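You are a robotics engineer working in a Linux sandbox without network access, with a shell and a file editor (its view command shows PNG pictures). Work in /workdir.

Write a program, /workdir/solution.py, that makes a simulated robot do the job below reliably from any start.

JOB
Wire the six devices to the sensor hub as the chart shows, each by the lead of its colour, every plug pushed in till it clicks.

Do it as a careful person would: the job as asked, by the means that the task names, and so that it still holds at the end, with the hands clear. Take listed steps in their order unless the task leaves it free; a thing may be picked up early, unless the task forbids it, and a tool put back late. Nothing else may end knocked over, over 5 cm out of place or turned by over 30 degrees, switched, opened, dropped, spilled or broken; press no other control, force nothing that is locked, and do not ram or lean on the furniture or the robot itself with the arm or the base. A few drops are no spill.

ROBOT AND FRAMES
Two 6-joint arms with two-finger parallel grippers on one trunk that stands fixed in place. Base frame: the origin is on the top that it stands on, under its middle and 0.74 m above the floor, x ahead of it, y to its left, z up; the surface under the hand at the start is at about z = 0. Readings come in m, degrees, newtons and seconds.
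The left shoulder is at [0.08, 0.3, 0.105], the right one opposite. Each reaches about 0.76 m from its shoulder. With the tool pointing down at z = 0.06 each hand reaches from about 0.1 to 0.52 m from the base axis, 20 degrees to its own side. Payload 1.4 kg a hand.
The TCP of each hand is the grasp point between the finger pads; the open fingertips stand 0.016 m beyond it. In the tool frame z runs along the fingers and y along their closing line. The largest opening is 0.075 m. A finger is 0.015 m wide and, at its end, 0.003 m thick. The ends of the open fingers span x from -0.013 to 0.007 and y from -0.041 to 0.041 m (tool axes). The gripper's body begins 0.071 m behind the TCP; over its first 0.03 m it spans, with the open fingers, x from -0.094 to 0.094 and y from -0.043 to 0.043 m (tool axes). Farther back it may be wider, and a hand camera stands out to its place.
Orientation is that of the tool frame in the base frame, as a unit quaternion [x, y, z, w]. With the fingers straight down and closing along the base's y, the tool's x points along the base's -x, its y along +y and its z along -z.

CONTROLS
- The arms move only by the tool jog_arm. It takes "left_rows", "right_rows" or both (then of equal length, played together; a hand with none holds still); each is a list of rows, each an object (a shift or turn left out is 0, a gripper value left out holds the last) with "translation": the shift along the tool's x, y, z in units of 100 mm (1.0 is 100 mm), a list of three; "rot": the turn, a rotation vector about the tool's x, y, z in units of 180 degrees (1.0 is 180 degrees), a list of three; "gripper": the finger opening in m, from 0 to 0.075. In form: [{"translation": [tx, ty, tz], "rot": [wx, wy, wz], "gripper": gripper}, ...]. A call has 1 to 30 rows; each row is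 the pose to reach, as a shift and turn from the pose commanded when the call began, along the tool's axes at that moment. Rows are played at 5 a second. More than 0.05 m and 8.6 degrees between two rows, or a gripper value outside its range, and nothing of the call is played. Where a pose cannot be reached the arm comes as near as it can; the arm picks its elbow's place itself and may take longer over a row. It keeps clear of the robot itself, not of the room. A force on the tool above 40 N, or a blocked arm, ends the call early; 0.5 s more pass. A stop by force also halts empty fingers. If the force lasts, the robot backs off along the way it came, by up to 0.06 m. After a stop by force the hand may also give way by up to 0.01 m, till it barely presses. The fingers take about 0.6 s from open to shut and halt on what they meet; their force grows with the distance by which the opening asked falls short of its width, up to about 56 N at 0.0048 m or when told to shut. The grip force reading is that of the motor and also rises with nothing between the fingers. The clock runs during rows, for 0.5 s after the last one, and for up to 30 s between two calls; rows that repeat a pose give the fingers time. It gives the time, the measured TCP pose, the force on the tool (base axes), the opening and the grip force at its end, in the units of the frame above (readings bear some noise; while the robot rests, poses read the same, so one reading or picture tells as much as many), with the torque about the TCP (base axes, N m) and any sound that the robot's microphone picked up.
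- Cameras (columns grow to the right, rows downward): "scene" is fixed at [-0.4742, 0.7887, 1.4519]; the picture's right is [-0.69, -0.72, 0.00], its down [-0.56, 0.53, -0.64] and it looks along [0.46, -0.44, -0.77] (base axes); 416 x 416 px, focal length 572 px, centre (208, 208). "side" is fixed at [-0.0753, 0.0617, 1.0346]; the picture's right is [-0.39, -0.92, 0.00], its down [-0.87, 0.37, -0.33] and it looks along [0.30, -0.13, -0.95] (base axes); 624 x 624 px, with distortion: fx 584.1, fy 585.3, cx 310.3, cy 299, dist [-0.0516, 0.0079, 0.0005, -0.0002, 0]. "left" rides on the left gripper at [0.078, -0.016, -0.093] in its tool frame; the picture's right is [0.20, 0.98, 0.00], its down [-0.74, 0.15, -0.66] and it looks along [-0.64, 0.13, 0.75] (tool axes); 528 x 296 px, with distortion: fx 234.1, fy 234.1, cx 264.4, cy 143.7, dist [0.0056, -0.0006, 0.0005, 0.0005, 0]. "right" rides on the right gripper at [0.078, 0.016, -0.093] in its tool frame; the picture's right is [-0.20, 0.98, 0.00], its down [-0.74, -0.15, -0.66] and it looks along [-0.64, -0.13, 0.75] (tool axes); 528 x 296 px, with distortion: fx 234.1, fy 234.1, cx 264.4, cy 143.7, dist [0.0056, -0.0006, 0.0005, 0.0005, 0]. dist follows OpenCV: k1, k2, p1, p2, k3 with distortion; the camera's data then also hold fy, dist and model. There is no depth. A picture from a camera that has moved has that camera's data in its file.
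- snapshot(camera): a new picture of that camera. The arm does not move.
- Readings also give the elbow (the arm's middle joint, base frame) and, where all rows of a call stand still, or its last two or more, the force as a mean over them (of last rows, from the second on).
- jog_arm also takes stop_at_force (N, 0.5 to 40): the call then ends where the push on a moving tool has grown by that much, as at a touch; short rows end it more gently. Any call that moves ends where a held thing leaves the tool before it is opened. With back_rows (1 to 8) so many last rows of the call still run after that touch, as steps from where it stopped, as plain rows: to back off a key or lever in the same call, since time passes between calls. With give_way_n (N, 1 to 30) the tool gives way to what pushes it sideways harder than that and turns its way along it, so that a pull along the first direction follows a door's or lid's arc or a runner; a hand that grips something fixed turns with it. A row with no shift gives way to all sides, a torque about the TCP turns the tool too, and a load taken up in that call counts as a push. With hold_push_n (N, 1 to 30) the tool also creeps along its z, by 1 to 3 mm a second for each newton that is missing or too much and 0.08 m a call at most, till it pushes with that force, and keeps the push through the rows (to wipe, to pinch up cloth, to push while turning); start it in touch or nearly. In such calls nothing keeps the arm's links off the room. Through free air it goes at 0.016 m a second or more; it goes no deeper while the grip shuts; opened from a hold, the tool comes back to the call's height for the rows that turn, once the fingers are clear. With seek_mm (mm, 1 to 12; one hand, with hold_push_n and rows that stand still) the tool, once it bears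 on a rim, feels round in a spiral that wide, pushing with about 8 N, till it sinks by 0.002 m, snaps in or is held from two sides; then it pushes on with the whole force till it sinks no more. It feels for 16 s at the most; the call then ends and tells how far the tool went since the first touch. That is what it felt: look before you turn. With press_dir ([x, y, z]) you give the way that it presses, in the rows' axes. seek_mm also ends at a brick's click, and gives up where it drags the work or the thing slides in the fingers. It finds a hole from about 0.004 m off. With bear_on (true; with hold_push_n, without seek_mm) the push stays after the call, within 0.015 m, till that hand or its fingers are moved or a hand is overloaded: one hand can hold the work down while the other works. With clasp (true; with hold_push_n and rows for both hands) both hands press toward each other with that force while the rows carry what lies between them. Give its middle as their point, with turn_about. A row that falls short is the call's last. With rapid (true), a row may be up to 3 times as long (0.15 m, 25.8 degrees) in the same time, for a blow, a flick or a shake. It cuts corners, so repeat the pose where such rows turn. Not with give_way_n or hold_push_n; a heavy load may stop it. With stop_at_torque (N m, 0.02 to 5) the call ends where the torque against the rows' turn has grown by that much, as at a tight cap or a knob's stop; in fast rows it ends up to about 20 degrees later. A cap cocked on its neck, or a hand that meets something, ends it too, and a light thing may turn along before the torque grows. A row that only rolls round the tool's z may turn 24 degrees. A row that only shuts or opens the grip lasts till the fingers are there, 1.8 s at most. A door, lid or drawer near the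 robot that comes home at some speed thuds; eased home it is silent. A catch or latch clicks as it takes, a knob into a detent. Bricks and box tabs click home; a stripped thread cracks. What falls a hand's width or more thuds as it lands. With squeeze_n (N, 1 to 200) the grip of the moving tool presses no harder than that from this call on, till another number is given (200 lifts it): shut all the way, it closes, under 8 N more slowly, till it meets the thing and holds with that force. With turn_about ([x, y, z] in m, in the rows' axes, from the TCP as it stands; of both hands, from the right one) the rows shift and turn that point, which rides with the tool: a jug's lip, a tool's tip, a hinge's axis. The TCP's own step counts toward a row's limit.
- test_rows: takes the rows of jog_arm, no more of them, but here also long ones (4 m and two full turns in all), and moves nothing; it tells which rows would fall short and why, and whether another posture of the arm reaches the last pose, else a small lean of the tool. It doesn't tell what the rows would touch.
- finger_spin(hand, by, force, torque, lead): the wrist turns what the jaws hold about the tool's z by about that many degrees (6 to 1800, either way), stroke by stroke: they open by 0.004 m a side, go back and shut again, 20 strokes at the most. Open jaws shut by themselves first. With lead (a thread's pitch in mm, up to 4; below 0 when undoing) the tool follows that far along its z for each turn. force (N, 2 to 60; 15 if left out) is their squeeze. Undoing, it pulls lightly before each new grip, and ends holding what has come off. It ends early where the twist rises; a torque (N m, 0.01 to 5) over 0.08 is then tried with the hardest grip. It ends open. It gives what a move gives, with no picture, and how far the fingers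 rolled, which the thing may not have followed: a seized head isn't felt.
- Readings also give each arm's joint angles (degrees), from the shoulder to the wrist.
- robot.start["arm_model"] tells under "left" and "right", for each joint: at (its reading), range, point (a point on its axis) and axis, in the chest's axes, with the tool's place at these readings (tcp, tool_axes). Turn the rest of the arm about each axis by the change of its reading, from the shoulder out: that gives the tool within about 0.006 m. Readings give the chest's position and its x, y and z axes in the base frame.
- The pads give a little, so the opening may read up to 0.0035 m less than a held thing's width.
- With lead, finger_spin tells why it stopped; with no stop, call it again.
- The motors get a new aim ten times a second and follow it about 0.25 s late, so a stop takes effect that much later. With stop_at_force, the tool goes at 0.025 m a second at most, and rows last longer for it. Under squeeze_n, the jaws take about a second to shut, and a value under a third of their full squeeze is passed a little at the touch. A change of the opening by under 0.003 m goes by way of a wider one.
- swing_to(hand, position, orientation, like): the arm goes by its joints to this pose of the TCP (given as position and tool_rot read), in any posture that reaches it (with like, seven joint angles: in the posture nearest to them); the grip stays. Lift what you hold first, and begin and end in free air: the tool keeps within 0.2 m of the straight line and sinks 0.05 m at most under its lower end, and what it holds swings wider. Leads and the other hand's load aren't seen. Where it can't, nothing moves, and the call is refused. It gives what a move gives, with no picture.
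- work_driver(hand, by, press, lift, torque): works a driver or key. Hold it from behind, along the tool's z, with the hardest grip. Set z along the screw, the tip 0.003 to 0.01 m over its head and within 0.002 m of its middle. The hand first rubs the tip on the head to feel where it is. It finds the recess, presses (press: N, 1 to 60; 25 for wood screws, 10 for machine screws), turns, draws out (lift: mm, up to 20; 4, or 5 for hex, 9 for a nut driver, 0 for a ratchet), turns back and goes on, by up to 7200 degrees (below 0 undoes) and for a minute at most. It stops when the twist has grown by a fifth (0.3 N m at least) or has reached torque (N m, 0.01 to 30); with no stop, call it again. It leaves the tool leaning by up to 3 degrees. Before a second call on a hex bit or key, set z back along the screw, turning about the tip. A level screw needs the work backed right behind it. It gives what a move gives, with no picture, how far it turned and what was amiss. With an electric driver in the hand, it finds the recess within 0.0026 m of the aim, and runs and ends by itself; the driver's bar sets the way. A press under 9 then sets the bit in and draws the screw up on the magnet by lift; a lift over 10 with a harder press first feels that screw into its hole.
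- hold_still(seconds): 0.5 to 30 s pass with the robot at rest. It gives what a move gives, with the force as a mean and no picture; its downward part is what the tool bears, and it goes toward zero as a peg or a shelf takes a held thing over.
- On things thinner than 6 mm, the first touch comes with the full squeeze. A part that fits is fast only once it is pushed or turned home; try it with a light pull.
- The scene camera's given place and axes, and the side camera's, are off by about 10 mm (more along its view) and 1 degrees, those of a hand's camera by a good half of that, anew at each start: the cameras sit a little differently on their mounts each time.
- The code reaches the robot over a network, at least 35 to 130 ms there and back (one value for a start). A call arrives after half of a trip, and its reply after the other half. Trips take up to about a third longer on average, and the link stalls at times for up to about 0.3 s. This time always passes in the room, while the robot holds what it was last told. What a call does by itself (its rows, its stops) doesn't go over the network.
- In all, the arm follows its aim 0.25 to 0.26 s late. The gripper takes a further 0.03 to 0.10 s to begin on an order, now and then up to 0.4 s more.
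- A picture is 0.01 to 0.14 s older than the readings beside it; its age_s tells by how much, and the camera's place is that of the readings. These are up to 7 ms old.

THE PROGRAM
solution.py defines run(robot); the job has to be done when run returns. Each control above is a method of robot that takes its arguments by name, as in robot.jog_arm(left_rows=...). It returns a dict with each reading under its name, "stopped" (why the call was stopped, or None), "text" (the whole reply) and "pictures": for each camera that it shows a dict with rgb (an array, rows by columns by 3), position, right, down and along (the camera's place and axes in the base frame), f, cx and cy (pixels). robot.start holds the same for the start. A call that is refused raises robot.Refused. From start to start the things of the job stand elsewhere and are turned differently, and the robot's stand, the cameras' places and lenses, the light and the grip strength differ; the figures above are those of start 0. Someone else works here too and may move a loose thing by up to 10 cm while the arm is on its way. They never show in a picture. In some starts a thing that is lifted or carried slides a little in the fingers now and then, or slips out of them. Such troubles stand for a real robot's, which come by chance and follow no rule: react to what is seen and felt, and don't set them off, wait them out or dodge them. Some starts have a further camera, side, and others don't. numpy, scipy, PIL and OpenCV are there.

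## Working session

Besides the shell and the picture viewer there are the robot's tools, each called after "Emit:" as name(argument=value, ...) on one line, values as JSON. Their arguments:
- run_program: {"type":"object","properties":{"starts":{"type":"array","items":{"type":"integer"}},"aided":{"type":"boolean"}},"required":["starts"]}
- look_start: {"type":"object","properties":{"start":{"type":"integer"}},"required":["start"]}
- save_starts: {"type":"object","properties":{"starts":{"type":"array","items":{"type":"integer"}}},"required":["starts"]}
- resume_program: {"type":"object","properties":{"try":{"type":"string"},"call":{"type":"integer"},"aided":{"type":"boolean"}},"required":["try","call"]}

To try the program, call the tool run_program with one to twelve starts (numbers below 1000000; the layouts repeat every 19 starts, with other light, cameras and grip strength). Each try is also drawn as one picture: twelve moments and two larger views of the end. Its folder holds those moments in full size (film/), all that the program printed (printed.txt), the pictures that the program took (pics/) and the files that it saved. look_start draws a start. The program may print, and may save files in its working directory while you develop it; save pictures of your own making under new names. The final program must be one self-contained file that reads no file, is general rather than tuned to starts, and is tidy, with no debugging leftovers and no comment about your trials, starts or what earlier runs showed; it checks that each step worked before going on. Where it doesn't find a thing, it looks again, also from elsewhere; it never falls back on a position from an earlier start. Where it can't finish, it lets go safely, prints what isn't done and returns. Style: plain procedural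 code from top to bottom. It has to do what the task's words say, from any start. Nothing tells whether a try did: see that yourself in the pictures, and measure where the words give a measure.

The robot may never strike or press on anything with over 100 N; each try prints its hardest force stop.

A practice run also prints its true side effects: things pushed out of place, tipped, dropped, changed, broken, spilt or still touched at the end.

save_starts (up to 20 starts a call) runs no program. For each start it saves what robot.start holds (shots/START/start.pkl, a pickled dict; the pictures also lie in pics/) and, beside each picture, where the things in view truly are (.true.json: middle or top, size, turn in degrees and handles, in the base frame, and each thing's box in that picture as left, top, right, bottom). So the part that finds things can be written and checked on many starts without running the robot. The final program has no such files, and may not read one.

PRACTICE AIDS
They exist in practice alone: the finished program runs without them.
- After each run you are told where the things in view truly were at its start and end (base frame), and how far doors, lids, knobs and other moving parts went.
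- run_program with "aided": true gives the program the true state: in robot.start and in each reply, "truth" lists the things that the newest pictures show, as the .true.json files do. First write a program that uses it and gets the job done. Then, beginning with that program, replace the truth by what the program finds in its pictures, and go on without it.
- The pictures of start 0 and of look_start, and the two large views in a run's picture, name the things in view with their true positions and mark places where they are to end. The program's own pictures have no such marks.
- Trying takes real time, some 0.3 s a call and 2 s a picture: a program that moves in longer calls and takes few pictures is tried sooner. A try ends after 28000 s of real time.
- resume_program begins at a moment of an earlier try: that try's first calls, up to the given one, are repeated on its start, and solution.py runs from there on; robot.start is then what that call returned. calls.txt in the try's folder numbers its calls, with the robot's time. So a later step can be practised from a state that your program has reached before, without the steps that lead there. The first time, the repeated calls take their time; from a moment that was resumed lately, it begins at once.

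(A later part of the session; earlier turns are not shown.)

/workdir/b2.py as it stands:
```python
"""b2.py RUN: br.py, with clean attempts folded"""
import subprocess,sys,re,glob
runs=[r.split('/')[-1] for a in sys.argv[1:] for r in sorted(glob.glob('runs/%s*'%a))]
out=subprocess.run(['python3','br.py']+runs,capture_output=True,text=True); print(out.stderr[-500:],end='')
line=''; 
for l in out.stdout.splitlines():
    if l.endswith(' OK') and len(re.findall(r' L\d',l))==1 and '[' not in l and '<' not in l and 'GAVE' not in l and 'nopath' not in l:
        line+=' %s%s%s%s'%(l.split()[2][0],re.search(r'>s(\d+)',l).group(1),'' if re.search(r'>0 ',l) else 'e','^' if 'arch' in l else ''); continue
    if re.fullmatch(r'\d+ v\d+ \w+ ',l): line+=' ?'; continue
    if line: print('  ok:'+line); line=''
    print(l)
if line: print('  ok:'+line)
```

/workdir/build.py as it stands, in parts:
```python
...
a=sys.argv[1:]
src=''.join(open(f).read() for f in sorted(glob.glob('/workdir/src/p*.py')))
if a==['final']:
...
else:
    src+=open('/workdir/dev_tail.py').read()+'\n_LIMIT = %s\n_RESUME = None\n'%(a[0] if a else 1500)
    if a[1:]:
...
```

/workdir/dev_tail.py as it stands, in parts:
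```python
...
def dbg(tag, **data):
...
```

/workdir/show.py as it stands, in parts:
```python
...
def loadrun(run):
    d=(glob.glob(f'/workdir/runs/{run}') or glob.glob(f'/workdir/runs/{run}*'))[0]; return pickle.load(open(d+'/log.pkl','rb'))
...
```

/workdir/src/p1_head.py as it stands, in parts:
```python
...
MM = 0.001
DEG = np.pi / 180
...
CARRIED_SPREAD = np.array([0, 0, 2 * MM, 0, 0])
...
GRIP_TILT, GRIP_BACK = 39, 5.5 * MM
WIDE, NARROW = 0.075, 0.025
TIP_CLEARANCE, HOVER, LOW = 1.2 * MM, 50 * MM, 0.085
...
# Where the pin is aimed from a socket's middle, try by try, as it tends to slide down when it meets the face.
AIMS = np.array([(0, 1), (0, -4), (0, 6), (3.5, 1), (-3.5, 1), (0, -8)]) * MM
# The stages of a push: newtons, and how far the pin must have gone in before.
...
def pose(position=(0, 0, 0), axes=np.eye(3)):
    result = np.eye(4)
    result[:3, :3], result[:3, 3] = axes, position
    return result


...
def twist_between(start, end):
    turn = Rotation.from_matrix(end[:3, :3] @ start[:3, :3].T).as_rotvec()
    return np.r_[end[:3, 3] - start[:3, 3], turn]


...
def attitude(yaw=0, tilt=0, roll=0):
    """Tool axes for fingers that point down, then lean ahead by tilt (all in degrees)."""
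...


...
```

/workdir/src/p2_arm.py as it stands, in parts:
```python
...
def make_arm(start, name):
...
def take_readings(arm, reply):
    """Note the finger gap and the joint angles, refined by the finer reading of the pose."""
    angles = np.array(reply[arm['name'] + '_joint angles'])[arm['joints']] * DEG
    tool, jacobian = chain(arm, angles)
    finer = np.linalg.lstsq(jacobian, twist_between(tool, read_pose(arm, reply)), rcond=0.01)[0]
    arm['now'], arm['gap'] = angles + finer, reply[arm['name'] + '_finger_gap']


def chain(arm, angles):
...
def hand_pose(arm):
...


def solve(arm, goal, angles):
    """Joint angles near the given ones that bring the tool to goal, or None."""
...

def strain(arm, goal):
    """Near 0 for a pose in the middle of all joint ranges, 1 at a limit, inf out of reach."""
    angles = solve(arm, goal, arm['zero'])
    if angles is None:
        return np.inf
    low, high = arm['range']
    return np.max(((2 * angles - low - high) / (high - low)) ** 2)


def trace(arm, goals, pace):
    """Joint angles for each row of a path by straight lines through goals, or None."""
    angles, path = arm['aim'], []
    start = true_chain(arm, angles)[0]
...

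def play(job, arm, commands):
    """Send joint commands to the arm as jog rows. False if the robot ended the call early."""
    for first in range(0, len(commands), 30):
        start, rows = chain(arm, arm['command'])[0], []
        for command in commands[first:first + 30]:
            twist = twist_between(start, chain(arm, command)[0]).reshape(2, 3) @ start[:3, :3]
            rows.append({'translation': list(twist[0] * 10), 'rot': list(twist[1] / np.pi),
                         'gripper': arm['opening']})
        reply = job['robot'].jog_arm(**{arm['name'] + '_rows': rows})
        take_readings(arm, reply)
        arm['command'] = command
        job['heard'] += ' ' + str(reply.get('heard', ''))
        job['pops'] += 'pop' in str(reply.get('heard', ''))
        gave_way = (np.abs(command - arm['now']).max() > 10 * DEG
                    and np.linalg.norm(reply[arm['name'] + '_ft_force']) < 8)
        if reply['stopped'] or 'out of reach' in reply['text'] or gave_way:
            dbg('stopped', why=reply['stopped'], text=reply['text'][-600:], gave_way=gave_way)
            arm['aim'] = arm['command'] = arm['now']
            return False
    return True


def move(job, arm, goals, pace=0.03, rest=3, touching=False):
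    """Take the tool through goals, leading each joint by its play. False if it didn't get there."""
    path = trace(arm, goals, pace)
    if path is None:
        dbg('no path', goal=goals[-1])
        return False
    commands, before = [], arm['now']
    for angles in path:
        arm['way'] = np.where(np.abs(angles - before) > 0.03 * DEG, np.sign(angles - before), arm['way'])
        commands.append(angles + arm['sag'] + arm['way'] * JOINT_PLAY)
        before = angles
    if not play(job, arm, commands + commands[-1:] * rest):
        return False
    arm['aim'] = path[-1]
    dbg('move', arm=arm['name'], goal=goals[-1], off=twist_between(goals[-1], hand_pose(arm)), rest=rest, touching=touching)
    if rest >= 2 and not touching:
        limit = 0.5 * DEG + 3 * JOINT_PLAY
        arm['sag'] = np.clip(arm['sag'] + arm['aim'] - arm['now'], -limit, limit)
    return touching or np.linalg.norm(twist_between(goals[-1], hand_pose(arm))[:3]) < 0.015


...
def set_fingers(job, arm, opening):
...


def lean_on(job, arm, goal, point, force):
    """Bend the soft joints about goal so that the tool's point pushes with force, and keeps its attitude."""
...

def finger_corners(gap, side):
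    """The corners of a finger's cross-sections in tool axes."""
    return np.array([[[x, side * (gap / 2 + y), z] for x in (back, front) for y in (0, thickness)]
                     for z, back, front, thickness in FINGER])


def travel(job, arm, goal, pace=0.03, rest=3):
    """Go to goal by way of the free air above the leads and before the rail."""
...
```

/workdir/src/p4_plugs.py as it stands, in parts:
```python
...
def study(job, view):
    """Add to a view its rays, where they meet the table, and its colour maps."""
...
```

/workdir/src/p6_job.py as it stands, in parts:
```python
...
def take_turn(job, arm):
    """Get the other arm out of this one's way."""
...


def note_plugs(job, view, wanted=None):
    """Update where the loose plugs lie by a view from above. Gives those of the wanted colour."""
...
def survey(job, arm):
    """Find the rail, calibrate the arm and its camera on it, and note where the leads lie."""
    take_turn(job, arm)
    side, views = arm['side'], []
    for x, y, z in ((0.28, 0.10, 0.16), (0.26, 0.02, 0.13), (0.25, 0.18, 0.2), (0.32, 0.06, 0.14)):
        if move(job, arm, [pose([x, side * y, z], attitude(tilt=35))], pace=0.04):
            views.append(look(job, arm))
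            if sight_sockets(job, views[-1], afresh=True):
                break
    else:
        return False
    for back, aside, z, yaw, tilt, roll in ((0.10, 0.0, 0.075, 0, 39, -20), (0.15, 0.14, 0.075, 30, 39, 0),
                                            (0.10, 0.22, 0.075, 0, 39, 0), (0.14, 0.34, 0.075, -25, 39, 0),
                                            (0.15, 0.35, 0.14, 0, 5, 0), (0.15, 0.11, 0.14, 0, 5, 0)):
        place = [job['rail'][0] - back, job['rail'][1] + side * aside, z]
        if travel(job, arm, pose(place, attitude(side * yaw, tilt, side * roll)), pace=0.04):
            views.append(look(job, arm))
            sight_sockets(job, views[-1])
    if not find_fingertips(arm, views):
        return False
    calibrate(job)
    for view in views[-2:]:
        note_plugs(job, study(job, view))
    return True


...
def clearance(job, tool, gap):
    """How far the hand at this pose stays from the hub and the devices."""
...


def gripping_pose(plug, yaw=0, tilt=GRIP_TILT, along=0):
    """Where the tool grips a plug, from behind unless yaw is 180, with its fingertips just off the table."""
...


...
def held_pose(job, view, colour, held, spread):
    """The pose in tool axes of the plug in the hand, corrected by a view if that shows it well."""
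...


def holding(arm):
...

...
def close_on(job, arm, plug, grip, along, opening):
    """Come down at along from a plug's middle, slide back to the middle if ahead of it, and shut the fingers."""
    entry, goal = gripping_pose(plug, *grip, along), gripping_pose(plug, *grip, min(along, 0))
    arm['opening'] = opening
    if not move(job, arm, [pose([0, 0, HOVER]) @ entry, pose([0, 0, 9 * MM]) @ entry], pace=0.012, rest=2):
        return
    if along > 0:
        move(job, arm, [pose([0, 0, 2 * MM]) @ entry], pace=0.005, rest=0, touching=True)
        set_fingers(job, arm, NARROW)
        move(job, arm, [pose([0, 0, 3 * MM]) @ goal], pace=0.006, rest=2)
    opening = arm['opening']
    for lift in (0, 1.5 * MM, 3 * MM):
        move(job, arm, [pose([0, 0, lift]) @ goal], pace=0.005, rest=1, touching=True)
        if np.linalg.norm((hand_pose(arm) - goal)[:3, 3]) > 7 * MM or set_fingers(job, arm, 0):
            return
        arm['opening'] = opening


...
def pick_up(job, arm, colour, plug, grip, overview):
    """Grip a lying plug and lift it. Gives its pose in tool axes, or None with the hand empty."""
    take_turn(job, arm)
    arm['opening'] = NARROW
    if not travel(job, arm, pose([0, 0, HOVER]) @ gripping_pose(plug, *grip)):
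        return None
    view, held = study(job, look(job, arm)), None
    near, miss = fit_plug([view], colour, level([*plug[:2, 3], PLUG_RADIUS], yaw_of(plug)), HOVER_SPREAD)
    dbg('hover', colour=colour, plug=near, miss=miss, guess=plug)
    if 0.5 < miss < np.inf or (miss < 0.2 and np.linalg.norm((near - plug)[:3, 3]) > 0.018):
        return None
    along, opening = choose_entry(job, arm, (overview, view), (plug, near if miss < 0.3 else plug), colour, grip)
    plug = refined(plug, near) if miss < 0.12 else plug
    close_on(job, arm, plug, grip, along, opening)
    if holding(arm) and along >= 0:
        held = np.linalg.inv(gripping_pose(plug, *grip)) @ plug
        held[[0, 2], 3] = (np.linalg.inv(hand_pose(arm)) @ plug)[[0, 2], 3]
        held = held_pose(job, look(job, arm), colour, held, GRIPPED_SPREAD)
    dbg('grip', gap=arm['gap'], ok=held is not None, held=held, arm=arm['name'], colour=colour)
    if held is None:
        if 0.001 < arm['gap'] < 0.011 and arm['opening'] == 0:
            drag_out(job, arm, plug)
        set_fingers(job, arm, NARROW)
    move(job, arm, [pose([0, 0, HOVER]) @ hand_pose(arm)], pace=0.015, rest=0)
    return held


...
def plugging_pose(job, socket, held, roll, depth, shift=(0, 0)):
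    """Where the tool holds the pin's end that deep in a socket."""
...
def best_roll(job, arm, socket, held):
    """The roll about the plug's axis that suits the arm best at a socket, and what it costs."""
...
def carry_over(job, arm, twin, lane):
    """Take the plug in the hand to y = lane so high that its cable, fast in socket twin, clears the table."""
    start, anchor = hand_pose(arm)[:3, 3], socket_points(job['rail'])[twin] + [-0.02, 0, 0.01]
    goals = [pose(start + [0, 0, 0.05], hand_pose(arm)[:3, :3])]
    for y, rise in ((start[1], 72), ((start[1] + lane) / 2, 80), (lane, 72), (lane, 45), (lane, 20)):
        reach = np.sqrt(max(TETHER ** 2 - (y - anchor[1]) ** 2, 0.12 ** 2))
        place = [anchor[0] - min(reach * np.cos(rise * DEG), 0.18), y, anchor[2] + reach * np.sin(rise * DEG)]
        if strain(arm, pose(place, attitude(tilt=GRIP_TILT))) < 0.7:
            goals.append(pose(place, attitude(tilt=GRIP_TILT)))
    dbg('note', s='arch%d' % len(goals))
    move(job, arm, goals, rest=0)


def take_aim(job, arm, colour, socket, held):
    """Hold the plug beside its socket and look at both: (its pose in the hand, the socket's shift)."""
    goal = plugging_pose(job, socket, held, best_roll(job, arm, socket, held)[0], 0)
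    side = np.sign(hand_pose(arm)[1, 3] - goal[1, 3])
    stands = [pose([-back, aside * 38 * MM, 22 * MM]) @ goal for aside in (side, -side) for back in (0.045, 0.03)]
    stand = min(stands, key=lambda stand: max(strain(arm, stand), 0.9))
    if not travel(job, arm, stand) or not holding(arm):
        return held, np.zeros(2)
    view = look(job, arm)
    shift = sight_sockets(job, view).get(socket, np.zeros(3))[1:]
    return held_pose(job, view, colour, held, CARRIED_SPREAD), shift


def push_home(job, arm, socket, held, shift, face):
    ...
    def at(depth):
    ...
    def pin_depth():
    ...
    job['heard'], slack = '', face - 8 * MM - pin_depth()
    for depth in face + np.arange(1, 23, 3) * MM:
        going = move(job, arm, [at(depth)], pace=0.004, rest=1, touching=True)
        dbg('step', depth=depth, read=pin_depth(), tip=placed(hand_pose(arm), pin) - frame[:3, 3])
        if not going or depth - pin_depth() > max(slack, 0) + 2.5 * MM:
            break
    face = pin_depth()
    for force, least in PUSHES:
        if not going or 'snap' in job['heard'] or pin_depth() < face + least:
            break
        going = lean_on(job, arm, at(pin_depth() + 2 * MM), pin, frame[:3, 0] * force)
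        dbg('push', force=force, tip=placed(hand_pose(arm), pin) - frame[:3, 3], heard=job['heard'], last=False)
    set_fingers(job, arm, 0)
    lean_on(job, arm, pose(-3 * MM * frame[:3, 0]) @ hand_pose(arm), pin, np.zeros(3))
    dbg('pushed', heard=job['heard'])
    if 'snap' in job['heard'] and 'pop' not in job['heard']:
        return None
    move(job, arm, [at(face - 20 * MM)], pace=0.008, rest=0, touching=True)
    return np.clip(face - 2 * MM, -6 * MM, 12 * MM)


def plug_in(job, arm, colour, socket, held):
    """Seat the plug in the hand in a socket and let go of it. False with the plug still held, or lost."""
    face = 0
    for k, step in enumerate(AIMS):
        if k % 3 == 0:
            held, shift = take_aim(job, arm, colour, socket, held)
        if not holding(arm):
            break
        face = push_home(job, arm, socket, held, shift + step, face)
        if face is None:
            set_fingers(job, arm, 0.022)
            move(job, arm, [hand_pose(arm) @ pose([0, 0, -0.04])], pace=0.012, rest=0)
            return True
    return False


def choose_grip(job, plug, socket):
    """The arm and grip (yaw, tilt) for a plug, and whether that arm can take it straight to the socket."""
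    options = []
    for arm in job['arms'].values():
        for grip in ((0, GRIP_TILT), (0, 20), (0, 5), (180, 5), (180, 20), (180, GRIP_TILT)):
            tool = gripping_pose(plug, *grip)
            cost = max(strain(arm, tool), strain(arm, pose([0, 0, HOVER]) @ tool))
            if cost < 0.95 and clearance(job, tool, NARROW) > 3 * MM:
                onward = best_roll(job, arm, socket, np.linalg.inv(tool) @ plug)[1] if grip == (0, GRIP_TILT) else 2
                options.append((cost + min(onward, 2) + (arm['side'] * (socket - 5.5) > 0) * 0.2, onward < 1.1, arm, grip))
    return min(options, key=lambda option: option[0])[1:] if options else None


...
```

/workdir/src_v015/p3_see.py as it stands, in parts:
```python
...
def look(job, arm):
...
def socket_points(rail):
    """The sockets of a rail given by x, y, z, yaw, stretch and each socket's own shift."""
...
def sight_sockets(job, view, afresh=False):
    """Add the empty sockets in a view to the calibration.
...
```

Emit:
run_program(starts=[0], aided=true)

```text
start 0: the program crashed; ended at 0 s after 0 calls; force stops 0; side effects: none; picture: runs/020_start0/film.png
truly, at the start (base frame, m): grey lead middle [0.224, 0.185, 0.003]; grey plug middle [0.345, 0.223, 0.007], turned -88.0 degrees; grey plug middle [0.348, 0.159, 0.007], turned -88.0 degrees; yellow lead middle [0.211, 0.069, 0.004]; yellow plug middle [0.337, 0.093, 0.007], turned -95.0 degrees; yellow plug middle [0.329, 0.024, 0.007], turned -91.0 degrees; orange lead middle [0.22, 0.319, 0.003]; orange plug middle [0.334, 0.373, 0.007], turned -79.0 degrees; orange plug middle [0.347, 0.31, 0.007], turned -79.0 degrees; blue lead middle [0.197, -0.149, 0.003]; blue plug middle [0.317, -0.186, 0.007], turned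 -122.0 degrees; blue plug middle [0.284, -0.241, 0.007], turned -122.0 degrees; green lead middle [0.213, -0.401, 0.003]; green plug middle [0.318, -0.33, 0.007], turned -70.0 degrees; green plug middle [0.339, -0.39, 0.007], turned -70.0 degrees; purple lead middle [0.259, 0.001, 0.003]
truly, at the end (base frame, m): grey lead middle [0.224, 0.185, 0.003]; grey plug middle [0.345, 0.223, 0.007], turned -88.0 degrees; grey plug middle [0.348, 0.159, 0.007], turned -88.0 degrees; yellow lead middle [0.211, 0.069, 0.004]; yellow plug middle [0.337, 0.093, 0.007], turned -95.0 degrees; yellow plug middle [0.329, 0.024, 0.007], turned -91.0 degrees; orange lead middle [0.22, 0.319, 0.003]; orange plug middle [0.334, 0.373, 0.007], turned -79.0 degrees; orange plug middle [0.347, 0.31, 0.007], turned -79.0 degrees; blue lead middle [0.197, -0.149, 0.003]; blue plug middle [0.317, -0.186, 0.007], turned -122.0 degrees; blue plug middle [0.284, -0.241, 0.007], turned -122.0 degrees; green lead middle [0.213, -0.401, 0.003]; green plug middle [0.318, -0.33, 0.007], turned -70.0 degrees; green plug middle [0.339, -0.39, 0.007], turned -70.0 degrees; purple lead middle [0.259, 0.001, 0.003]
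Traceback (most recent call last):
  File "solution.py", line 322, in run
    arm = make_arm(robot.start, 'left')
  File "solution.py", line 132, in make_arm
    arm['mount'] = np.linalg.inv(read_pose(arm, start)) @ picture_pose(picture)
                                                          ^^^^^^^^^^^^
NameError: name 'picture_pose' is not defined
```

```bash
cd /workdir; cat src/p3_see.py >> solution.py
```

```text
(no output)
```

Emit:
run_program(starts=[0], aided=true)

```text
start 0: the program ran to its end; ended at 6 s after 48 calls; force stops 0; side effects: none; picture: runs/021_start0/film.png
truly, at the start (base frame, m): grey lead middle [0.224, 0.185, 0.003]; grey plug middle [0.345, 0.223, 0.007], turned -88.0 degrees; grey plug middle [0.348, 0.159, 0.007], turned -88.0 degrees; yellow lead middle [0.211, 0.069, 0.004]; yellow plug middle [0.337, 0.093, 0.007], turned -95.0 degrees; yellow plug middle [0.329, 0.024, 0.007], turned -91.0 degrees; orange lead middle [0.22, 0.319, 0.003]; orange plug middle [0.334, 0.373, 0.007], turned -79.0 degrees; orange plug middle [0.347, 0.31, 0.007], turned -79.0 degrees; blue lead middle [0.197, -0.149, 0.003]; blue plug middle [0.317, -0.186, 0.007], turned -122.0 degrees; blue plug middle [0.284, -0.241, 0.007], turned -122.0 degrees; green lead middle [0.213, -0.401, 0.003]; green plug middle [0.318, -0.33, 0.007], turned -70.0 degrees; green plug middle [0.339, -0.39, 0.007], turned -70.0 degrees; purple lead middle [0.259, 0.001, 0.003]
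truly, at the end (base frame, m): grey lead middle [0.224, 0.185, 0.003]; grey plug middle [0.345, 0.223, 0.007], turned -88.0 degrees; grey plug middle [0.348, 0.159, 0.007], turned -88.0 degrees; yellow lead middle [0.211, 0.069, 0.004]; yellow plug middle [0.337, 0.093, 0.007], turned -95.0 degrees; yellow plug middle [0.329, 0.024, 0.007], turned -91.0 degrees; orange lead middle [0.22, 0.319, 0.003]; orange plug middle [0.334, 0.373, 0.007], turned -79.0 degrees; orange plug middle [0.347, 0.31, 0.007], turned -79.0 degrees; blue lead middle [0.197, -0.149, 0.003]; blue plug middle [0.317, -0.186, 0.007], turned -122.0 degrees; blue plug middle [0.284, -0.241, 0.007], turned -122.0 degrees; green lead middle [0.213, -0.401, 0.003]; green plug middle [0.318, -0.33, 0.007], turned -70.0 degrees; green plug middle [0.339, -0.39, 0.007], turned -70.0 degrees; purple lead middle [0.259, 0.001, 0.003]
left hand would fall short: row 12, 13, 14, 15, 16, 17, 18, 19, 20 (row 12: the arm would meet the robot's body; short by 0.004 m and 0.0 degrees; no clear posture reaches the last pose from here)
39 0.02 0,0.30:x0.25 r53B | 0,0.25:x0.25 r83B | 0,0.35:x0.24 r53B | 0,0.20:x0.22 r118B | 0,0.40:x0.24 r93B | 40,0.35:x0.20 r55B | 40,0.30:x0.19 r93B | -40,0.25:x0.23 r51B
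39 0.085 0,0.30:x0.27 r73B | 0,0.25:x0.22 r69B | 0,0.35:x0.26 r70B | 40,0.35:x0.20 r55B | 40,0.30:x0.17 r89B | -40,0.25:x0.25 r70B
20 0.02 0,0.30:x0.25 r67B | 0,0.25:x0.21 r71B | 0,0.35:x0.25 r73B | 40,0.35:x0.20 r58B | 40,0.30:x0.17 r82B | -40,0.25:x0.24 r69B
20 0.085 0,0.30:x0.23 r48B | 0,0.35:x0.22 r49B | -40,0.25:x0.21 r40B
5 0.02 0,0.30:x0.23 r66B | 0,0.25:x0.17 r66B | 0,0.35:x0.22 r64B | 40,0.35:x0.18 r48B | -40,0.25:x0.22 r64B
5 0.085 0,0.30:x0.19 r29B | 0,0.35:x0.17 r34B | -40,0.25:x0.18 r25B
```

```bash
cd /workdir
python3 - <<'EOF'
def sub(f,a,b):
    s=open(f).read(); assert s.count(a)==1,(f,a,s.count(a)); open(f,'w').write(s.replace(a,b))
def cut(f,name,new):
    s=open(f).read(); i=s.index('def %s('%name); j=s.find('\n\n\n',i)
    open(f,'w').write(s[:i]+new.strip('\n')+(s[j:] if j>0 else '\n'))
f='src/p2_arm.py'
sub(f,"""        gave_way = (np.abs(command - arm['now']).max() > 10 * DEG
                    and np.linalg.norm(reply[arm['name'] + '_ft_force']) < 8)
        if reply['stopped'] or 'out of reach' in reply['text'] or gave_way:
            dbg('stopped', why=reply['stopped'], text=reply['text'][-600:], gave_way=gave_way)
            arm['aim'] = arm['command'] = arm['now']
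""","""        arm['cramped'] = 'out of reach' in reply['text']
        if reply['stopped'] or arm['cramped']:
            dbg('stopped', why=reply['stopped'], text=reply['text'][-600:])
            start_afresh(arm)
""")
sub(f,"""def play(job""",'''def start_afresh(arm):
    """Follow the robot, which has dropped its command and holds the arm where it is."""
    arm['aim'] = arm['command'] = arm['now']


def play(job''')
sub(f,"""    arm['now'], arm['gap'] = angles + finer, reply[arm['name'] + '_finger_gap']
""","""    arm['now'], arm['gap'] = angles + finer, reply[arm['name'] + '_finger_gap']
    arm['force'] = np.array(reply[arm['name'] + '_ft_force'])
""")
sub(f,"Note the finger gap and","Note the finger gap, the force and")
cut(f,'strain','''
def strain(arm, goal):
    """Near 0 for a pose in the middle of all joint ranges, 1 at a limit, inf out of reach."""
    from_shoulder = (goal @ arm['mount'])[:3, 3] - arm['points'][0]
    if goal[0, 3] < 0.2 or (np.hypot(*from_shoulder[:2]) < 0.085 and goal[2, 3] < 0.12):
        return np.inf
    angles = solve(arm, goal, arm['zero'])
    if angles is None:
        return np.inf
    low, high = arm['range']
    return np.max(((2 * angles - low - high) / (high - low)) ** 2)
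''')
sub(f,"""    commands, before = [], arm['now']
""","""    commands, before, first = [], arm['now'], arm['command']
""")
sub(f,"""    if not play(job, arm, commands + commands[-1:] * rest):
        return False
""","""    if not play(job, arm, commands + commands[-1:] * rest):
        if arm['cramped']:
            reached = np.argmin(np.linalg.norm(np.array(commands) - arm['now'], axis=1))
            play(job, arm, ([first] + commands)[reached::-1][:5])
            arm['aim'] = arm['command'] - arm['sag']
        return False
""")
sub(f,"""    if rest >= 2 and not touching:
""","""    off = np.linalg.norm(twist_between(goals[-1], hand_pose(arm))[:3])
    if off > 0.03 and np.linalg.norm(arm['force']) < 6:
        dbg('note', s='RESYNC')
        start_afresh(arm)
    elif rest >= 2 and not touching:
""")
sub(f,"    return touching or np.linalg.norm(twist_between(goals[-1], hand_pose(arm))[:3]) < 0.015\n","    return off < (0.03 if touching else 0.015)\n")
sub(f,'''def finger_corners(''','''def keeps_pushing(job, arm):
    """Whether a hard push still holds. The robot may drop one unannounced between two calls."""
    before = np.linalg.norm(arm['force'])
    if play(job, arm, [arm['command']]) and (before < 15 or np.linalg.norm(arm['force']) > before / 2):
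        return True
    dbg('note', s='GAVE')
    start_afresh(arm)
    return False


def finger_corners(''')
f='src/p4_plugs.py'
sub(f,"< 0.57)","< 0.68)")
f='src/p6_job.py'
sub(f,"""        if not going or 'snap' in job['heard'] or pin_depth() < face + least:
            break
        going = lean_on(job, arm, at(pin_depth() + 2 * MM), pin, frame[:3, 0] * force)
""","""        if not going or 'snap' in job['heard'] or pin_depth() < face + least:
            break
        going = (lean_on(job, arm, at(pin_depth() + 2 * MM), pin, frame[:3, 0] * force)
                 and (force < 15 or keeps_pushing(job, arm)))
""")
sub(f,"""    set_fingers(job, arm, 0)
    lean_on(job, arm, pose(-3 * MM""","""    lean_on(job, arm, pose(-3 * MM""")
cut(f,'search','''
def look_down(job, x, y):
    """A view from above on a spot of the table, by whichever arm gets there, or None."""
    goal = pose([np.clip(x - 0.02, 0.22, job['rail'][0] - 0.07), y, 0.135], attitude(tilt=5))
    for arm in sorted(job['arms'].values(), key=lambda arm: (max(strain(arm, goal), 0.65), arm['name'] != job['working'])):
        if strain(arm, goal) < 0.95:
            take_turn(job, arm)
            arm['opening'] = WIDE
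            if travel(job, arm, goal, pace=0.04):
                view = look(job, arm)
                sight_sockets(job, view)
                return study(job, view)
    return None


def search(job, colour, start):
    """Look down on a lead, first about start: (view, its loose plugs), or None."""
    sweep = [np.array([job['rail'][0] - back, y]) for back in (0.05, 0.19) for y in np.linspace(-0.5, 0.5, 7)]
    for spot in [start] + sorted(sweep, key=lambda spot: np.linalg.norm(spot - start)):
        view = look_down(job, *spot)
        plugs = note_plugs(job, view, colour) if view else []
        if plugs:
            return view, plugs
    return None
''')
cut(f,'take_aim','''
def take_aim(job, arm, colour, socket, held, side):
    """Hold the plug to one side of its socket and look at both: (its pose in the hand, the socket's shifts)."""
    goal = plugging_pose(job, socket, held, best_roll(job, arm, socket, held)[0], 0)
    stands = [pose([-back, aside * 38 * MM, 22 * MM]) @ goal for aside in (side, -side) for back in (0.045, 0.03)]
    stand = min(stands, key=lambda stand: max(strain(arm, stand), 0.9))
    if not travel(job, arm, stand) or not holding(arm):
        return held, []
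    view = look(job, arm)
    shifts = [shift[1:] for seen, shift in sight_sockets(job, view).items() if seen == socket]
    return held_pose(job, view, colour, held, CARRIED_SPREAD), shifts
''')
sub(f,"""    face = 0
    for k, step in enumerate(AIMS):
        if k % 3 == 0:
            held, shift = take_aim(job, arm, colour, socket, held)
""","""    face, shifts, side = 0, [], np.sign(hand_pose(arm)[1, 3] - socket_points(job['rail'])[socket, 1])
    for k, step in enumerate(AIMS):
        if k in (0, 1, 4):
            held, seen = take_aim(job, arm, colour, socket, held, side)
            shifts, side = shifts + seen, -side
        shift = np.mean(shifts, 0) if shifts else np.zeros(2)
""")
sub('src/p1_head.py',"AIMS = np.array([(0, 1), (0, -4), (0, 6), (3.5, 1), (-3.5, 1), (0, -8)]) * MM","AIMS = np.array([(0, 1), (0, -2.5), (0, 5.5), (3.5, 1), (-3.5, 1), (0, -7)]) * MM")
cut(f,'choose_grip','''
def choose_grip(job, colour, plug, socket):
    """The arm and grip (yaw, tilt) for a plug, and whether that arm can take it straight to the socket."""
    options = []
    for arm in job['arms'].values():
        for grip in ((0, GRIP_TILT), (0, 20), (0, 5), (180, 5), (180, 20), (180, GRIP_TILT)):
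            tool = gripping_pose(plug, *grip)
            cost = max(strain(arm, tool), strain(arm, pose([0, 0, LOW]) @ tool))
            if cost < 0.95 and clearance(job, tool, NARROW) > 3 * MM:
                onward = best_roll(job, arm, socket, np.linalg.inv(tool) @ plug)[1] if grip == (0, GRIP_TILT) else 2
                cost += min(onward, 2) + 0.2 * (arm['side'] * (socket - 5.5) > 0) + job['tried'][colour].count((arm['name'], grip))
                options.append((cost, onward < 1.1, arm, grip))
    return min(options, key=lambda option: option[0])[1:] if options else None
''')
sub(f,"choose_grip(job, plug, socket)\n","choose_grip(job, colour, plug, socket)\n")
sub(f,"""    if not travel(job, arm, pose([0, 0, HOVER]) @ gripping_pose(plug, *grip)):
        return None
""","""    if not travel(job, arm, pose([0, 0, HOVER]) @ gripping_pose(plug, *grip)):
        job['tried'][colour].append((arm['name'], grip))
        return None
""")
sub('dev_tail.py',"    return True","    return False")
EOF
cat > t10.py <<'EOF'
from show import *
L,st,job=loadrun('015_start1'); arm=make_arm(st,'left')
for tilt in (39,60):
  for z in (.2,.3,.37):
    print('tilt',tilt,'z',z)
    for x in (.24,.3,.36):
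        print(x,' '.join('%3s'%('--' if not np.isfinite(s) else '%d'%(s*100)) for s in [strain(arm,pose([x,y,z],attitude(tilt=tilt))) for y in np.arange(.55,-.26,-.1)]))
EOF
python3 t10.py
```

```text
tilt 39 z 0.2
0.24  66  60  55  55  60  66  82  --  --
0.3  53  45  41  41  45  53  73  --  --
0.36  46  37  33  33  37  46  70  --  --
tilt 39 z 0.3
0.24  --  --  92  92  --  --  --  --  --
0.3  --  87  78  78  87  --  --  --  --
0.36  --  79  70  70  79  --  --  --  --
tilt 39 z 0.37
0.24  --  --  --  --  --  --  --  --  --
0.3  --  --  --  --  --  --  --  --  --
0.36  --  --  --  --  --  --  --  --  --
tilt 60 z 0.2
0.24  47  42  50  50  42  47  59  --  --
0.3  34  23  36  36  23  34  39  70  --
0.36  25  14  22  22  14  26  32  56  --
tilt 60 z 0.3
0.24  90  77  57  57  77  90  --  --  --
0.3  56  44  37  37  44  56  83  --  --
0.36  39  30  26  26  30  39  65  --  --
tilt 60 z 0.37
0.24  --  --  81  81  --  --  --  --  --
0.3  --  72  58  58  72  --  --  --  --
0.36  76  55  47  47  55  76  --  --  --
```

```bash
cd /workdir; cat > ed.py <<'EOF'
def sub(f,a,b):
    f='/workdir/src/'+f if '/' not in f and f[0]=='p' else f
    s=open(f).read(); assert s.count(a)==1,(f,a,s.count(a)); open(f,'w').write(s.replace(a,b))
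def cut(f,name,new):
    f='/workdir/src/'+f
    s=open(f).read(); i=s.index('def %s('%name); j=s.find('\n\n\n',i)
    open(f,'w').write(s[:i]+new.strip('\n')+(s[j:] if j>0 else '\n') if new else s[:i]+s[j+3:])
H,A,S,P,C,J='p1_head.py','p2_arm.py','p3_see.py','p4_plugs.py','p5_chart.py','p6_job.py'
EOF
python3 - <<'EOF'
from ed import *
sub(J,"""        if strain(arm, pose(place, attitude(tilt=GRIP_TILT))) < 0.7:
            goals.append(pose(place, attitude(tilt=GRIP_TILT)))
""","""        goal = pose(place, attitude(tilt=GRIP_TILT + 130 * max(place[2] - 0.1, 0)))
        if strain(arm, goal) < 0.8:
            goals.append(goal)
""")
EOF
python3 build.py 850
```

```text
1319 lines
```

Emit:
run_program(starts=[0,2,6,13,3,4], aided=true)

```text
start 0: the program ran to its end; ended at 533 s after 358 calls; force stops 0; side effects: none; picture: runs/022_start0/film.png
truly, at the start (base frame, m): grey lead middle [0.224, 0.185, 0.003]; grey plug middle [0.345, 0.223, 0.007], turned -88.0 degrees; grey plug middle [0.348, 0.159, 0.007], turned -88.0 degrees; yellow lead middle [0.211, 0.069, 0.004]; yellow plug middle [0.337, 0.093, 0.007], turned -95.0 degrees; yellow plug middle [0.329, 0.024, 0.007], turned -91.0 degrees; orange lead middle [0.22, 0.319, 0.003]; orange plug middle [0.334, 0.373, 0.007], turned -79.0 degrees; orange plug middle [0.347, 0.31, 0.007], turned -79.0 degrees; blue lead middle [0.197, -0.149, 0.003]; blue plug middle [0.317, -0.186, 0.007], turned -122.0 degrees; blue plug middle [0.284, -0.241, 0.007], turned -122.0 degrees; green lead middle [0.213, -0.401, 0.003]; green plug middle [0.318, -0.33, 0.007], turned -70.0 degrees; green plug middle [0.339, -0.39, 0.007], turned -70.0 degrees; purple lead middle [0.259,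 0.001, 0.003]
truly, at the end (base frame, m): grey lead middle [0.316, 0.226, 0.017]; grey plug middle [0.404, 0.386, 0.034], turned -86.0 degrees; grey plug middle [0.405, 0.075, 0.035], turned -91.0 degrees; yellow lead middle [0.306, 0.202, 0.019]; yellow plug middle [0.405, 0.117, 0.034], turned -90.0 degrees; yellow plug middle [0.403, 0.297, 0.035], turned -89.0 degrees; orange lead middle [0.302, 0.12, 0.028]; orange plug middle [0.405, -0.009, 0.035], turned -90.0 degrees; orange plug middle [0.405, 0.207, 0.035], turned -90.0 degrees; blue lead middle [0.304, -0.081, 0.028]; blue plug middle [0.405, -0.183, 0.035], turned -91.0 degrees; blue plug middle [0.404, 0.032, 0.034], turned -88.0 degrees; green lead middle [0.307, -0.185, 0.02]; green plug middle [0.405, -0.273, 0.035], turned -90.0 degrees; green plug middle [0.405, -0.093, 0.035], turned -90.0 degrees; purple lead middle [0.316, -0.205, 0.019]
filled 12 clock 532.9

start 2: the program ran to its end; ended at 851 s after 602 calls; force stops 0; side effects: sw purple lead b is still touched; picture: runs/022_start2/film.png
truly, at the start (base frame, m): grey lead middle [0.229, 0.125, 0.003]; grey plug middle [0.331, 0.201, 0.007], turned -68.0 degrees; grey plug middle [0.355, 0.142, 0.007], turned -68.0 degrees; yellow lead middle [0.231, -0.026, 0.004]; yellow plug middle [0.336, 0.046, 0.007], turned -68.0 degrees; yellow plug middle [0.357, -0.015, 0.007], turned -70.0 degrees; orange lead middle [0.25, 0.3, 0.003]; orange plug middle [0.373, 0.333, 0.007], turned -89.0 degrees; orange plug middle [0.373, 0.269, 0.007], turned -89.0 degrees; blue lead middle [0.256, -0.175, 0.003]; blue plug middle [0.38, -0.201, 0.007], turned -116.0 degrees; blue plug middle [0.351, -0.258, 0.007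], turned -116.0 degrees; green lead middle [0.296, -0.382, 0.003]; green plug middle [0.409, -0.324, 0.007], turned -77.0 degrees; green plug middle [0.423, -0.387, 0.007], turned -77.0 degrees; purple lead middle [0.284, -0.093, 0.004]
truly, at the end (base frame, m): grey lead middle [0.365, 0.179, 0.017]; grey plug middle [0.453, 0.336, 0.035], turned -87.0 degrees; grey plug middle [0.455, 0.025, 0.035], turned -91.0 degrees; yellow lead middle [0.412, 0.066, 0.034]; yellow plug middle [0.453, 0.062, 0.034], turned -78.0 degrees; yellow plug middle [0.452, 0.24, 0.035], turned -72.0 degrees; orange lead middle [0.384, 0.039, 0.029]; orange plug middle [0.454, 0.156, 0.034], turned -88.0 degrees; orange plug middle [0.455, -0.058, 0.034], turned -92.0 degrees; blue lead middle [0.345, -0.131, 0.02]; blue plug middle [0.454, -0.018, 0.036], turned -89.0 degrees; blue plug middle [0.455, -0.233, 0.034], turned -91.0 degrees; green lead middle [0.357, -0.231, 0.018]; green plug middle [0.454, -0.322, 0.034], turned -91.0 degrees; green plug middle [0.455, -0.143, 0.034], turned -88.0 degrees; purple lead middle [0.408, -0.207, 0.034]
dev limit
filled 11 clock 851.4

start 6: the program ran to its end; ended at 593 s after 408 calls; force stops 0; side effects: none; picture: runs/022_start6/film.png
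truly, at the start (base frame, m): grey lead middle [0.305, 0.175, 0.005]; grey plug middle [0.398, 0.235, 0.008], turned 133.0 degrees; grey plug middle [0.43, 0.189, 0.007], turned 93.0 degrees; yellow lead middle [0.282, 0.06, 0.003]; yellow plug middle [0.41, 0.08, 0.007], turned -90.0 degrees; yellow plug middle [0.399, 0.018, 0.007], turned -99.0 degrees; orange lead middle [0.267, 0.389, 0.003]; orange plug middle [0.391, 0.413, 0.007], turned -93.0 degrees; orange plug middle [0.387, 0.349, 0.007], turned -93.0 degrees; blue lead middle [0.256, -0.155, 0.003]; blue plug middle [0.381, -0.176, 0.007], turned -114.0 degrees; blue plug middle [0.354, -0.235, 0.007], turned -114.0 degrees; green lead middle [0.291, -0.313, 0.003]; green plug middle [0.414, -0.284, 0.007], turned -91.0 degrees; green plug middle [0.412, -0.348, 0.007], turned -91.0 degrees; purple lead middle [0.25, -0.025, 0.003]
truly, at the end (base frame, m): grey lead middle [0.378, 0.229, 0.026]; grey plug middle [0.454, 0.387, 0.034], turned 91.0 degrees; grey plug middle [0.454, 0.076, 0.034], turned 89.0 degrees; yellow lead middle [0.36, 0.21, 0.017]; yellow plug middle [0.455, 0.117, 0.035], turned -91.0 degrees; yellow plug middle [0.454, 0.297, 0.034], turned -90.0 degrees; orange lead middle [0.356, 0.126, 0.027]; orange plug middle [0.455, -0.009, 0.034], turned -91.0 degrees; orange plug middle [0.455, 0.207, 0.034], turned -90.0 degrees; blue lead middle [0.357, -0.077, 0.028]; blue plug middle [0.455, -0.183, 0.035], turned -91.0 degrees; blue plug middle [0.455, 0.033, 0.035], turned -90.0 degrees; green lead middle [0.357, -0.183, 0.02]; green plug middle [0.455, -0.273, 0.035], turned -90.0 degrees; green plug middle [0.455, -0.093, 0.035], turned -90.0 degrees; purple lead middle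 [0.365, -0.205, 0.018]
filled 12 clock 593.2

start 13: the program ran to its end; ended at 538 s after 375 calls; force stops 1, the hardest at 50 N; side effects: none; picture: runs/022_start13/film.png
truly, at the start (base frame, m): grey lead middle [0.253, 0.019, 0.004]; grey plug middle [0.378, 0.043, 0.007], turned -94.0 degrees; grey plug middle [0.373, -0.021, 0.007], turned -94.0 degrees; yellow lead middle [0.267, -0.022, 0.003]; yellow plug middle [0.39, 0.01, 0.007], turned -90.0 degrees; yellow plug middle [0.39, -0.054, 0.007], turned -90.0 degrees; orange lead middle [0.288, 0.117, 0.003]; orange plug middle [0.388, 0.195, 0.007], turned -67.0 degrees; orange plug middle [0.413, 0.136, 0.007], turned -67.0 degrees; blue lead middle [0.298, -0.338, 0.003]; blue plug middle [0.389, -0.249, 0.007], turned -60.0 degrees; blue plug middle [0.421, -0.305, 0.007], turned -60.0 degrees; green lead middle [0.258, -0.445, 0.003]; green plug middle [0.376, -0.398, 0.007], turned -83.0 degrees; green plug middle [0.384, -0.462, 0.007], turned -83.0 degrees; purple lead middle [0.225, -0.143, 0.003]
truly, at the end (base frame, m): grey lead middle [0.369, 0.121, 0.025]; grey plug middle [0.455, 0.287, 0.035], turned -89.0 degrees; grey plug middle [0.455, -0.025, 0.035], turned -92.0 degrees; yellow lead middle [0.366, 0.092, 0.019]; yellow plug middle [0.455, 0.017, 0.034], turned -91.0 degrees; yellow plug middle [0.455, 0.197, 0.035], turned -89.0 degrees; orange lead middle [0.369, 0.022, 0.022]; orange plug middle [0.455, -0.108, 0.035], turned -93.0 degrees; orange plug middle [0.455, 0.107, 0.035], turned -90.0 degrees; blue lead middle [0.345, -0.177, 0.015]; blue plug middle [0.455, -0.067, 0.035], turned -90.0 degrees; blue plug middle [0.455, -0.283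, 0.035], turned -91.0 degrees; green lead middle [0.358, -0.284, 0.017]; green plug middle [0.455, -0.373, 0.034], turned -91.0 degrees; green plug middle [0.453, -0.193, 0.034], turned -89.0 degrees; purple lead middle [0.372, -0.306, 0.027]
filled 12 clock 538.2

start 3: the program ran to its end; ended at 851 s after 654 calls; force stops 1, the hardest at 40 N; side effects: sw orange lead a is still touched; picture: runs/022_start3/film.png
truly, at the start (base frame, m): grey lead middle [0.203, 0.162, 0.003]; grey plug middle [0.319, 0.213, 0.007], turned -81.0 degrees; grey plug middle [0.329, 0.15, 0.007], turned -81.0 degrees; yellow lead middle [0.242, 0.024, 0.003]; yellow plug middle [0.353, 0.085, 0.007], turned -76.0 degrees; yellow plug middle [0.369, 0.023, 0.007], turned -76.0 degrees; orange lead middle [0.258, 0.301, 0.003]; orange plug middle [0.347, 0.392, 0.007], turned -59.0 degrees; orange plug middle [0.379, 0.337, 0.007], turned -59.0 degrees; blue lead middle [0.244, -0.222, 0.003]; blue plug middle [0.357, -0.166, 0.007], turned -78.0 degrees; blue plug middle [0.37, -0.228, 0.007], turned -78.0 degrees; green lead middle [0.232, -0.323, 0.003]; green plug middle [0.35, -0.277, 0.007], turned -84.0 degrees; green plug middle [0.358, -0.341, 0.007], turned -84.0 degrees; purple lead middle [0.169, -0.091, 0.003]
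truly, at the end (base frame, m): grey lead middle [0.317, 0.227, 0.017]; grey plug middle [0.404, 0.386, 0.034], turned -87.0 degrees; grey plug middle [0.405, 0.075, 0.035], turned -91.0 degrees; yellow lead middle [0.307, 0.201, 0.019]; yellow plug middle [0.405, 0.117, 0.035], turned -90.0 degrees; yellow plug middle [0.405, 0.297, 0.035], turned -89.0 degrees; orange lead middle [0.299, 0.119, 0.031]; orange plug middle [0.398, -0.009, 0.035], turned -90.0 degrees; orange plug middle [0.404, 0.207, 0.035], turned -90.0 degrees; blue lead middle [0.279, -0.212, 0.01]; blue plug middle [0.405, -0.183, 0.034], turned -90.0 degrees; blue plug middle [0.395, -0.265, 0.007], turned -97.0 degrees; green lead middle [0.216, -0.336, 0.003]; green plug middle [0.314, -0.277, 0.007], turned -84.0 degrees; green plug middle [0.356, -0.341, 0.007], turned -83.0 degrees; purple lead middle [0.226, -0.043, 0.009]
dev limit
filled 7 clock 850.7

start 4: the program ran to its end; ended at 853 s after 533 calls; force stops 0; side effects: none; picture: runs/022_start4/film.png
truly, at the start (base frame, m): grey lead middle [0.282, 0.135, 0.003]; grey plug middle [0.385, 0.208, 0.007], turned -70.0 degrees; grey plug middle [0.407, 0.148, 0.007], turned -70.0 degrees; yellow lead middle [0.24, -0.044, 0.003]; yellow plug middle [0.341, 0.031, 0.007], turned -66.0 degrees; yellow plug middle [0.366, -0.025, 0.007], turned -68.0 degrees; orange lead middle [0.274, 0.36, 0.003]; orange plug middle [0.394, 0.32, 0.007], turned -123.0 degrees; orange plug middle [0.36, 0.266, 0.007], turned -123.0 degrees; blue lead middle [0.259, -0.155, 0.005]; blue plug middle [0.385, -0.179, 0.007], turned -115.0 degrees; blue plug middle [0.355, -0.236, 0.007], turned -113.0 degrees; green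 lead middle [0.202, -0.344, 0.003]; green plug middle [0.323, -0.305, 0.007], turned -87.0 degrees; green plug middle [0.326, -0.369, 0.007], turned -87.0 degrees; purple lead middle [0.251, -0.079, 0.005]
truly, at the end (base frame, m): grey lead middle [0.367, 0.059, 0.036]; grey plug middle [0.348, 0.188, 0.007], turned -146.0 degrees; grey plug middle [0.455, 0.025, 0.035], turned -90.0 degrees; yellow lead middle [0.379, 0.116, 0.022]; yellow plug middle [0.455, 0.067, 0.034], turned -91.0 degrees; yellow plug middle [0.454, 0.245, 0.035], turned -83.0 degrees; orange lead middle [0.371, 0.043, 0.024]; orange plug middle [0.455, -0.058, 0.035], turned -92.0 degrees; orange plug middle [0.454, 0.156, 0.036], turned -88.0 degrees; blue lead middle [0.345, -0.127, 0.014]; blue plug middle [0.455, -0.017, 0.035], turned -89.0 degrees; blue plug middle [0.455, -0.233, 0.035], turned -91.0 degrees; green lead middle [0.355, -0.233, 0.023]; green plug middle [0.455, -0.323, 0.035], turned -91.0 degrees; green plug middle [0.455, -0.143, 0.036], turned -89.0 degrees; purple lead middle [0.37, -0.257, 0.03]
dev limit
filled 11 clock 852.6
```

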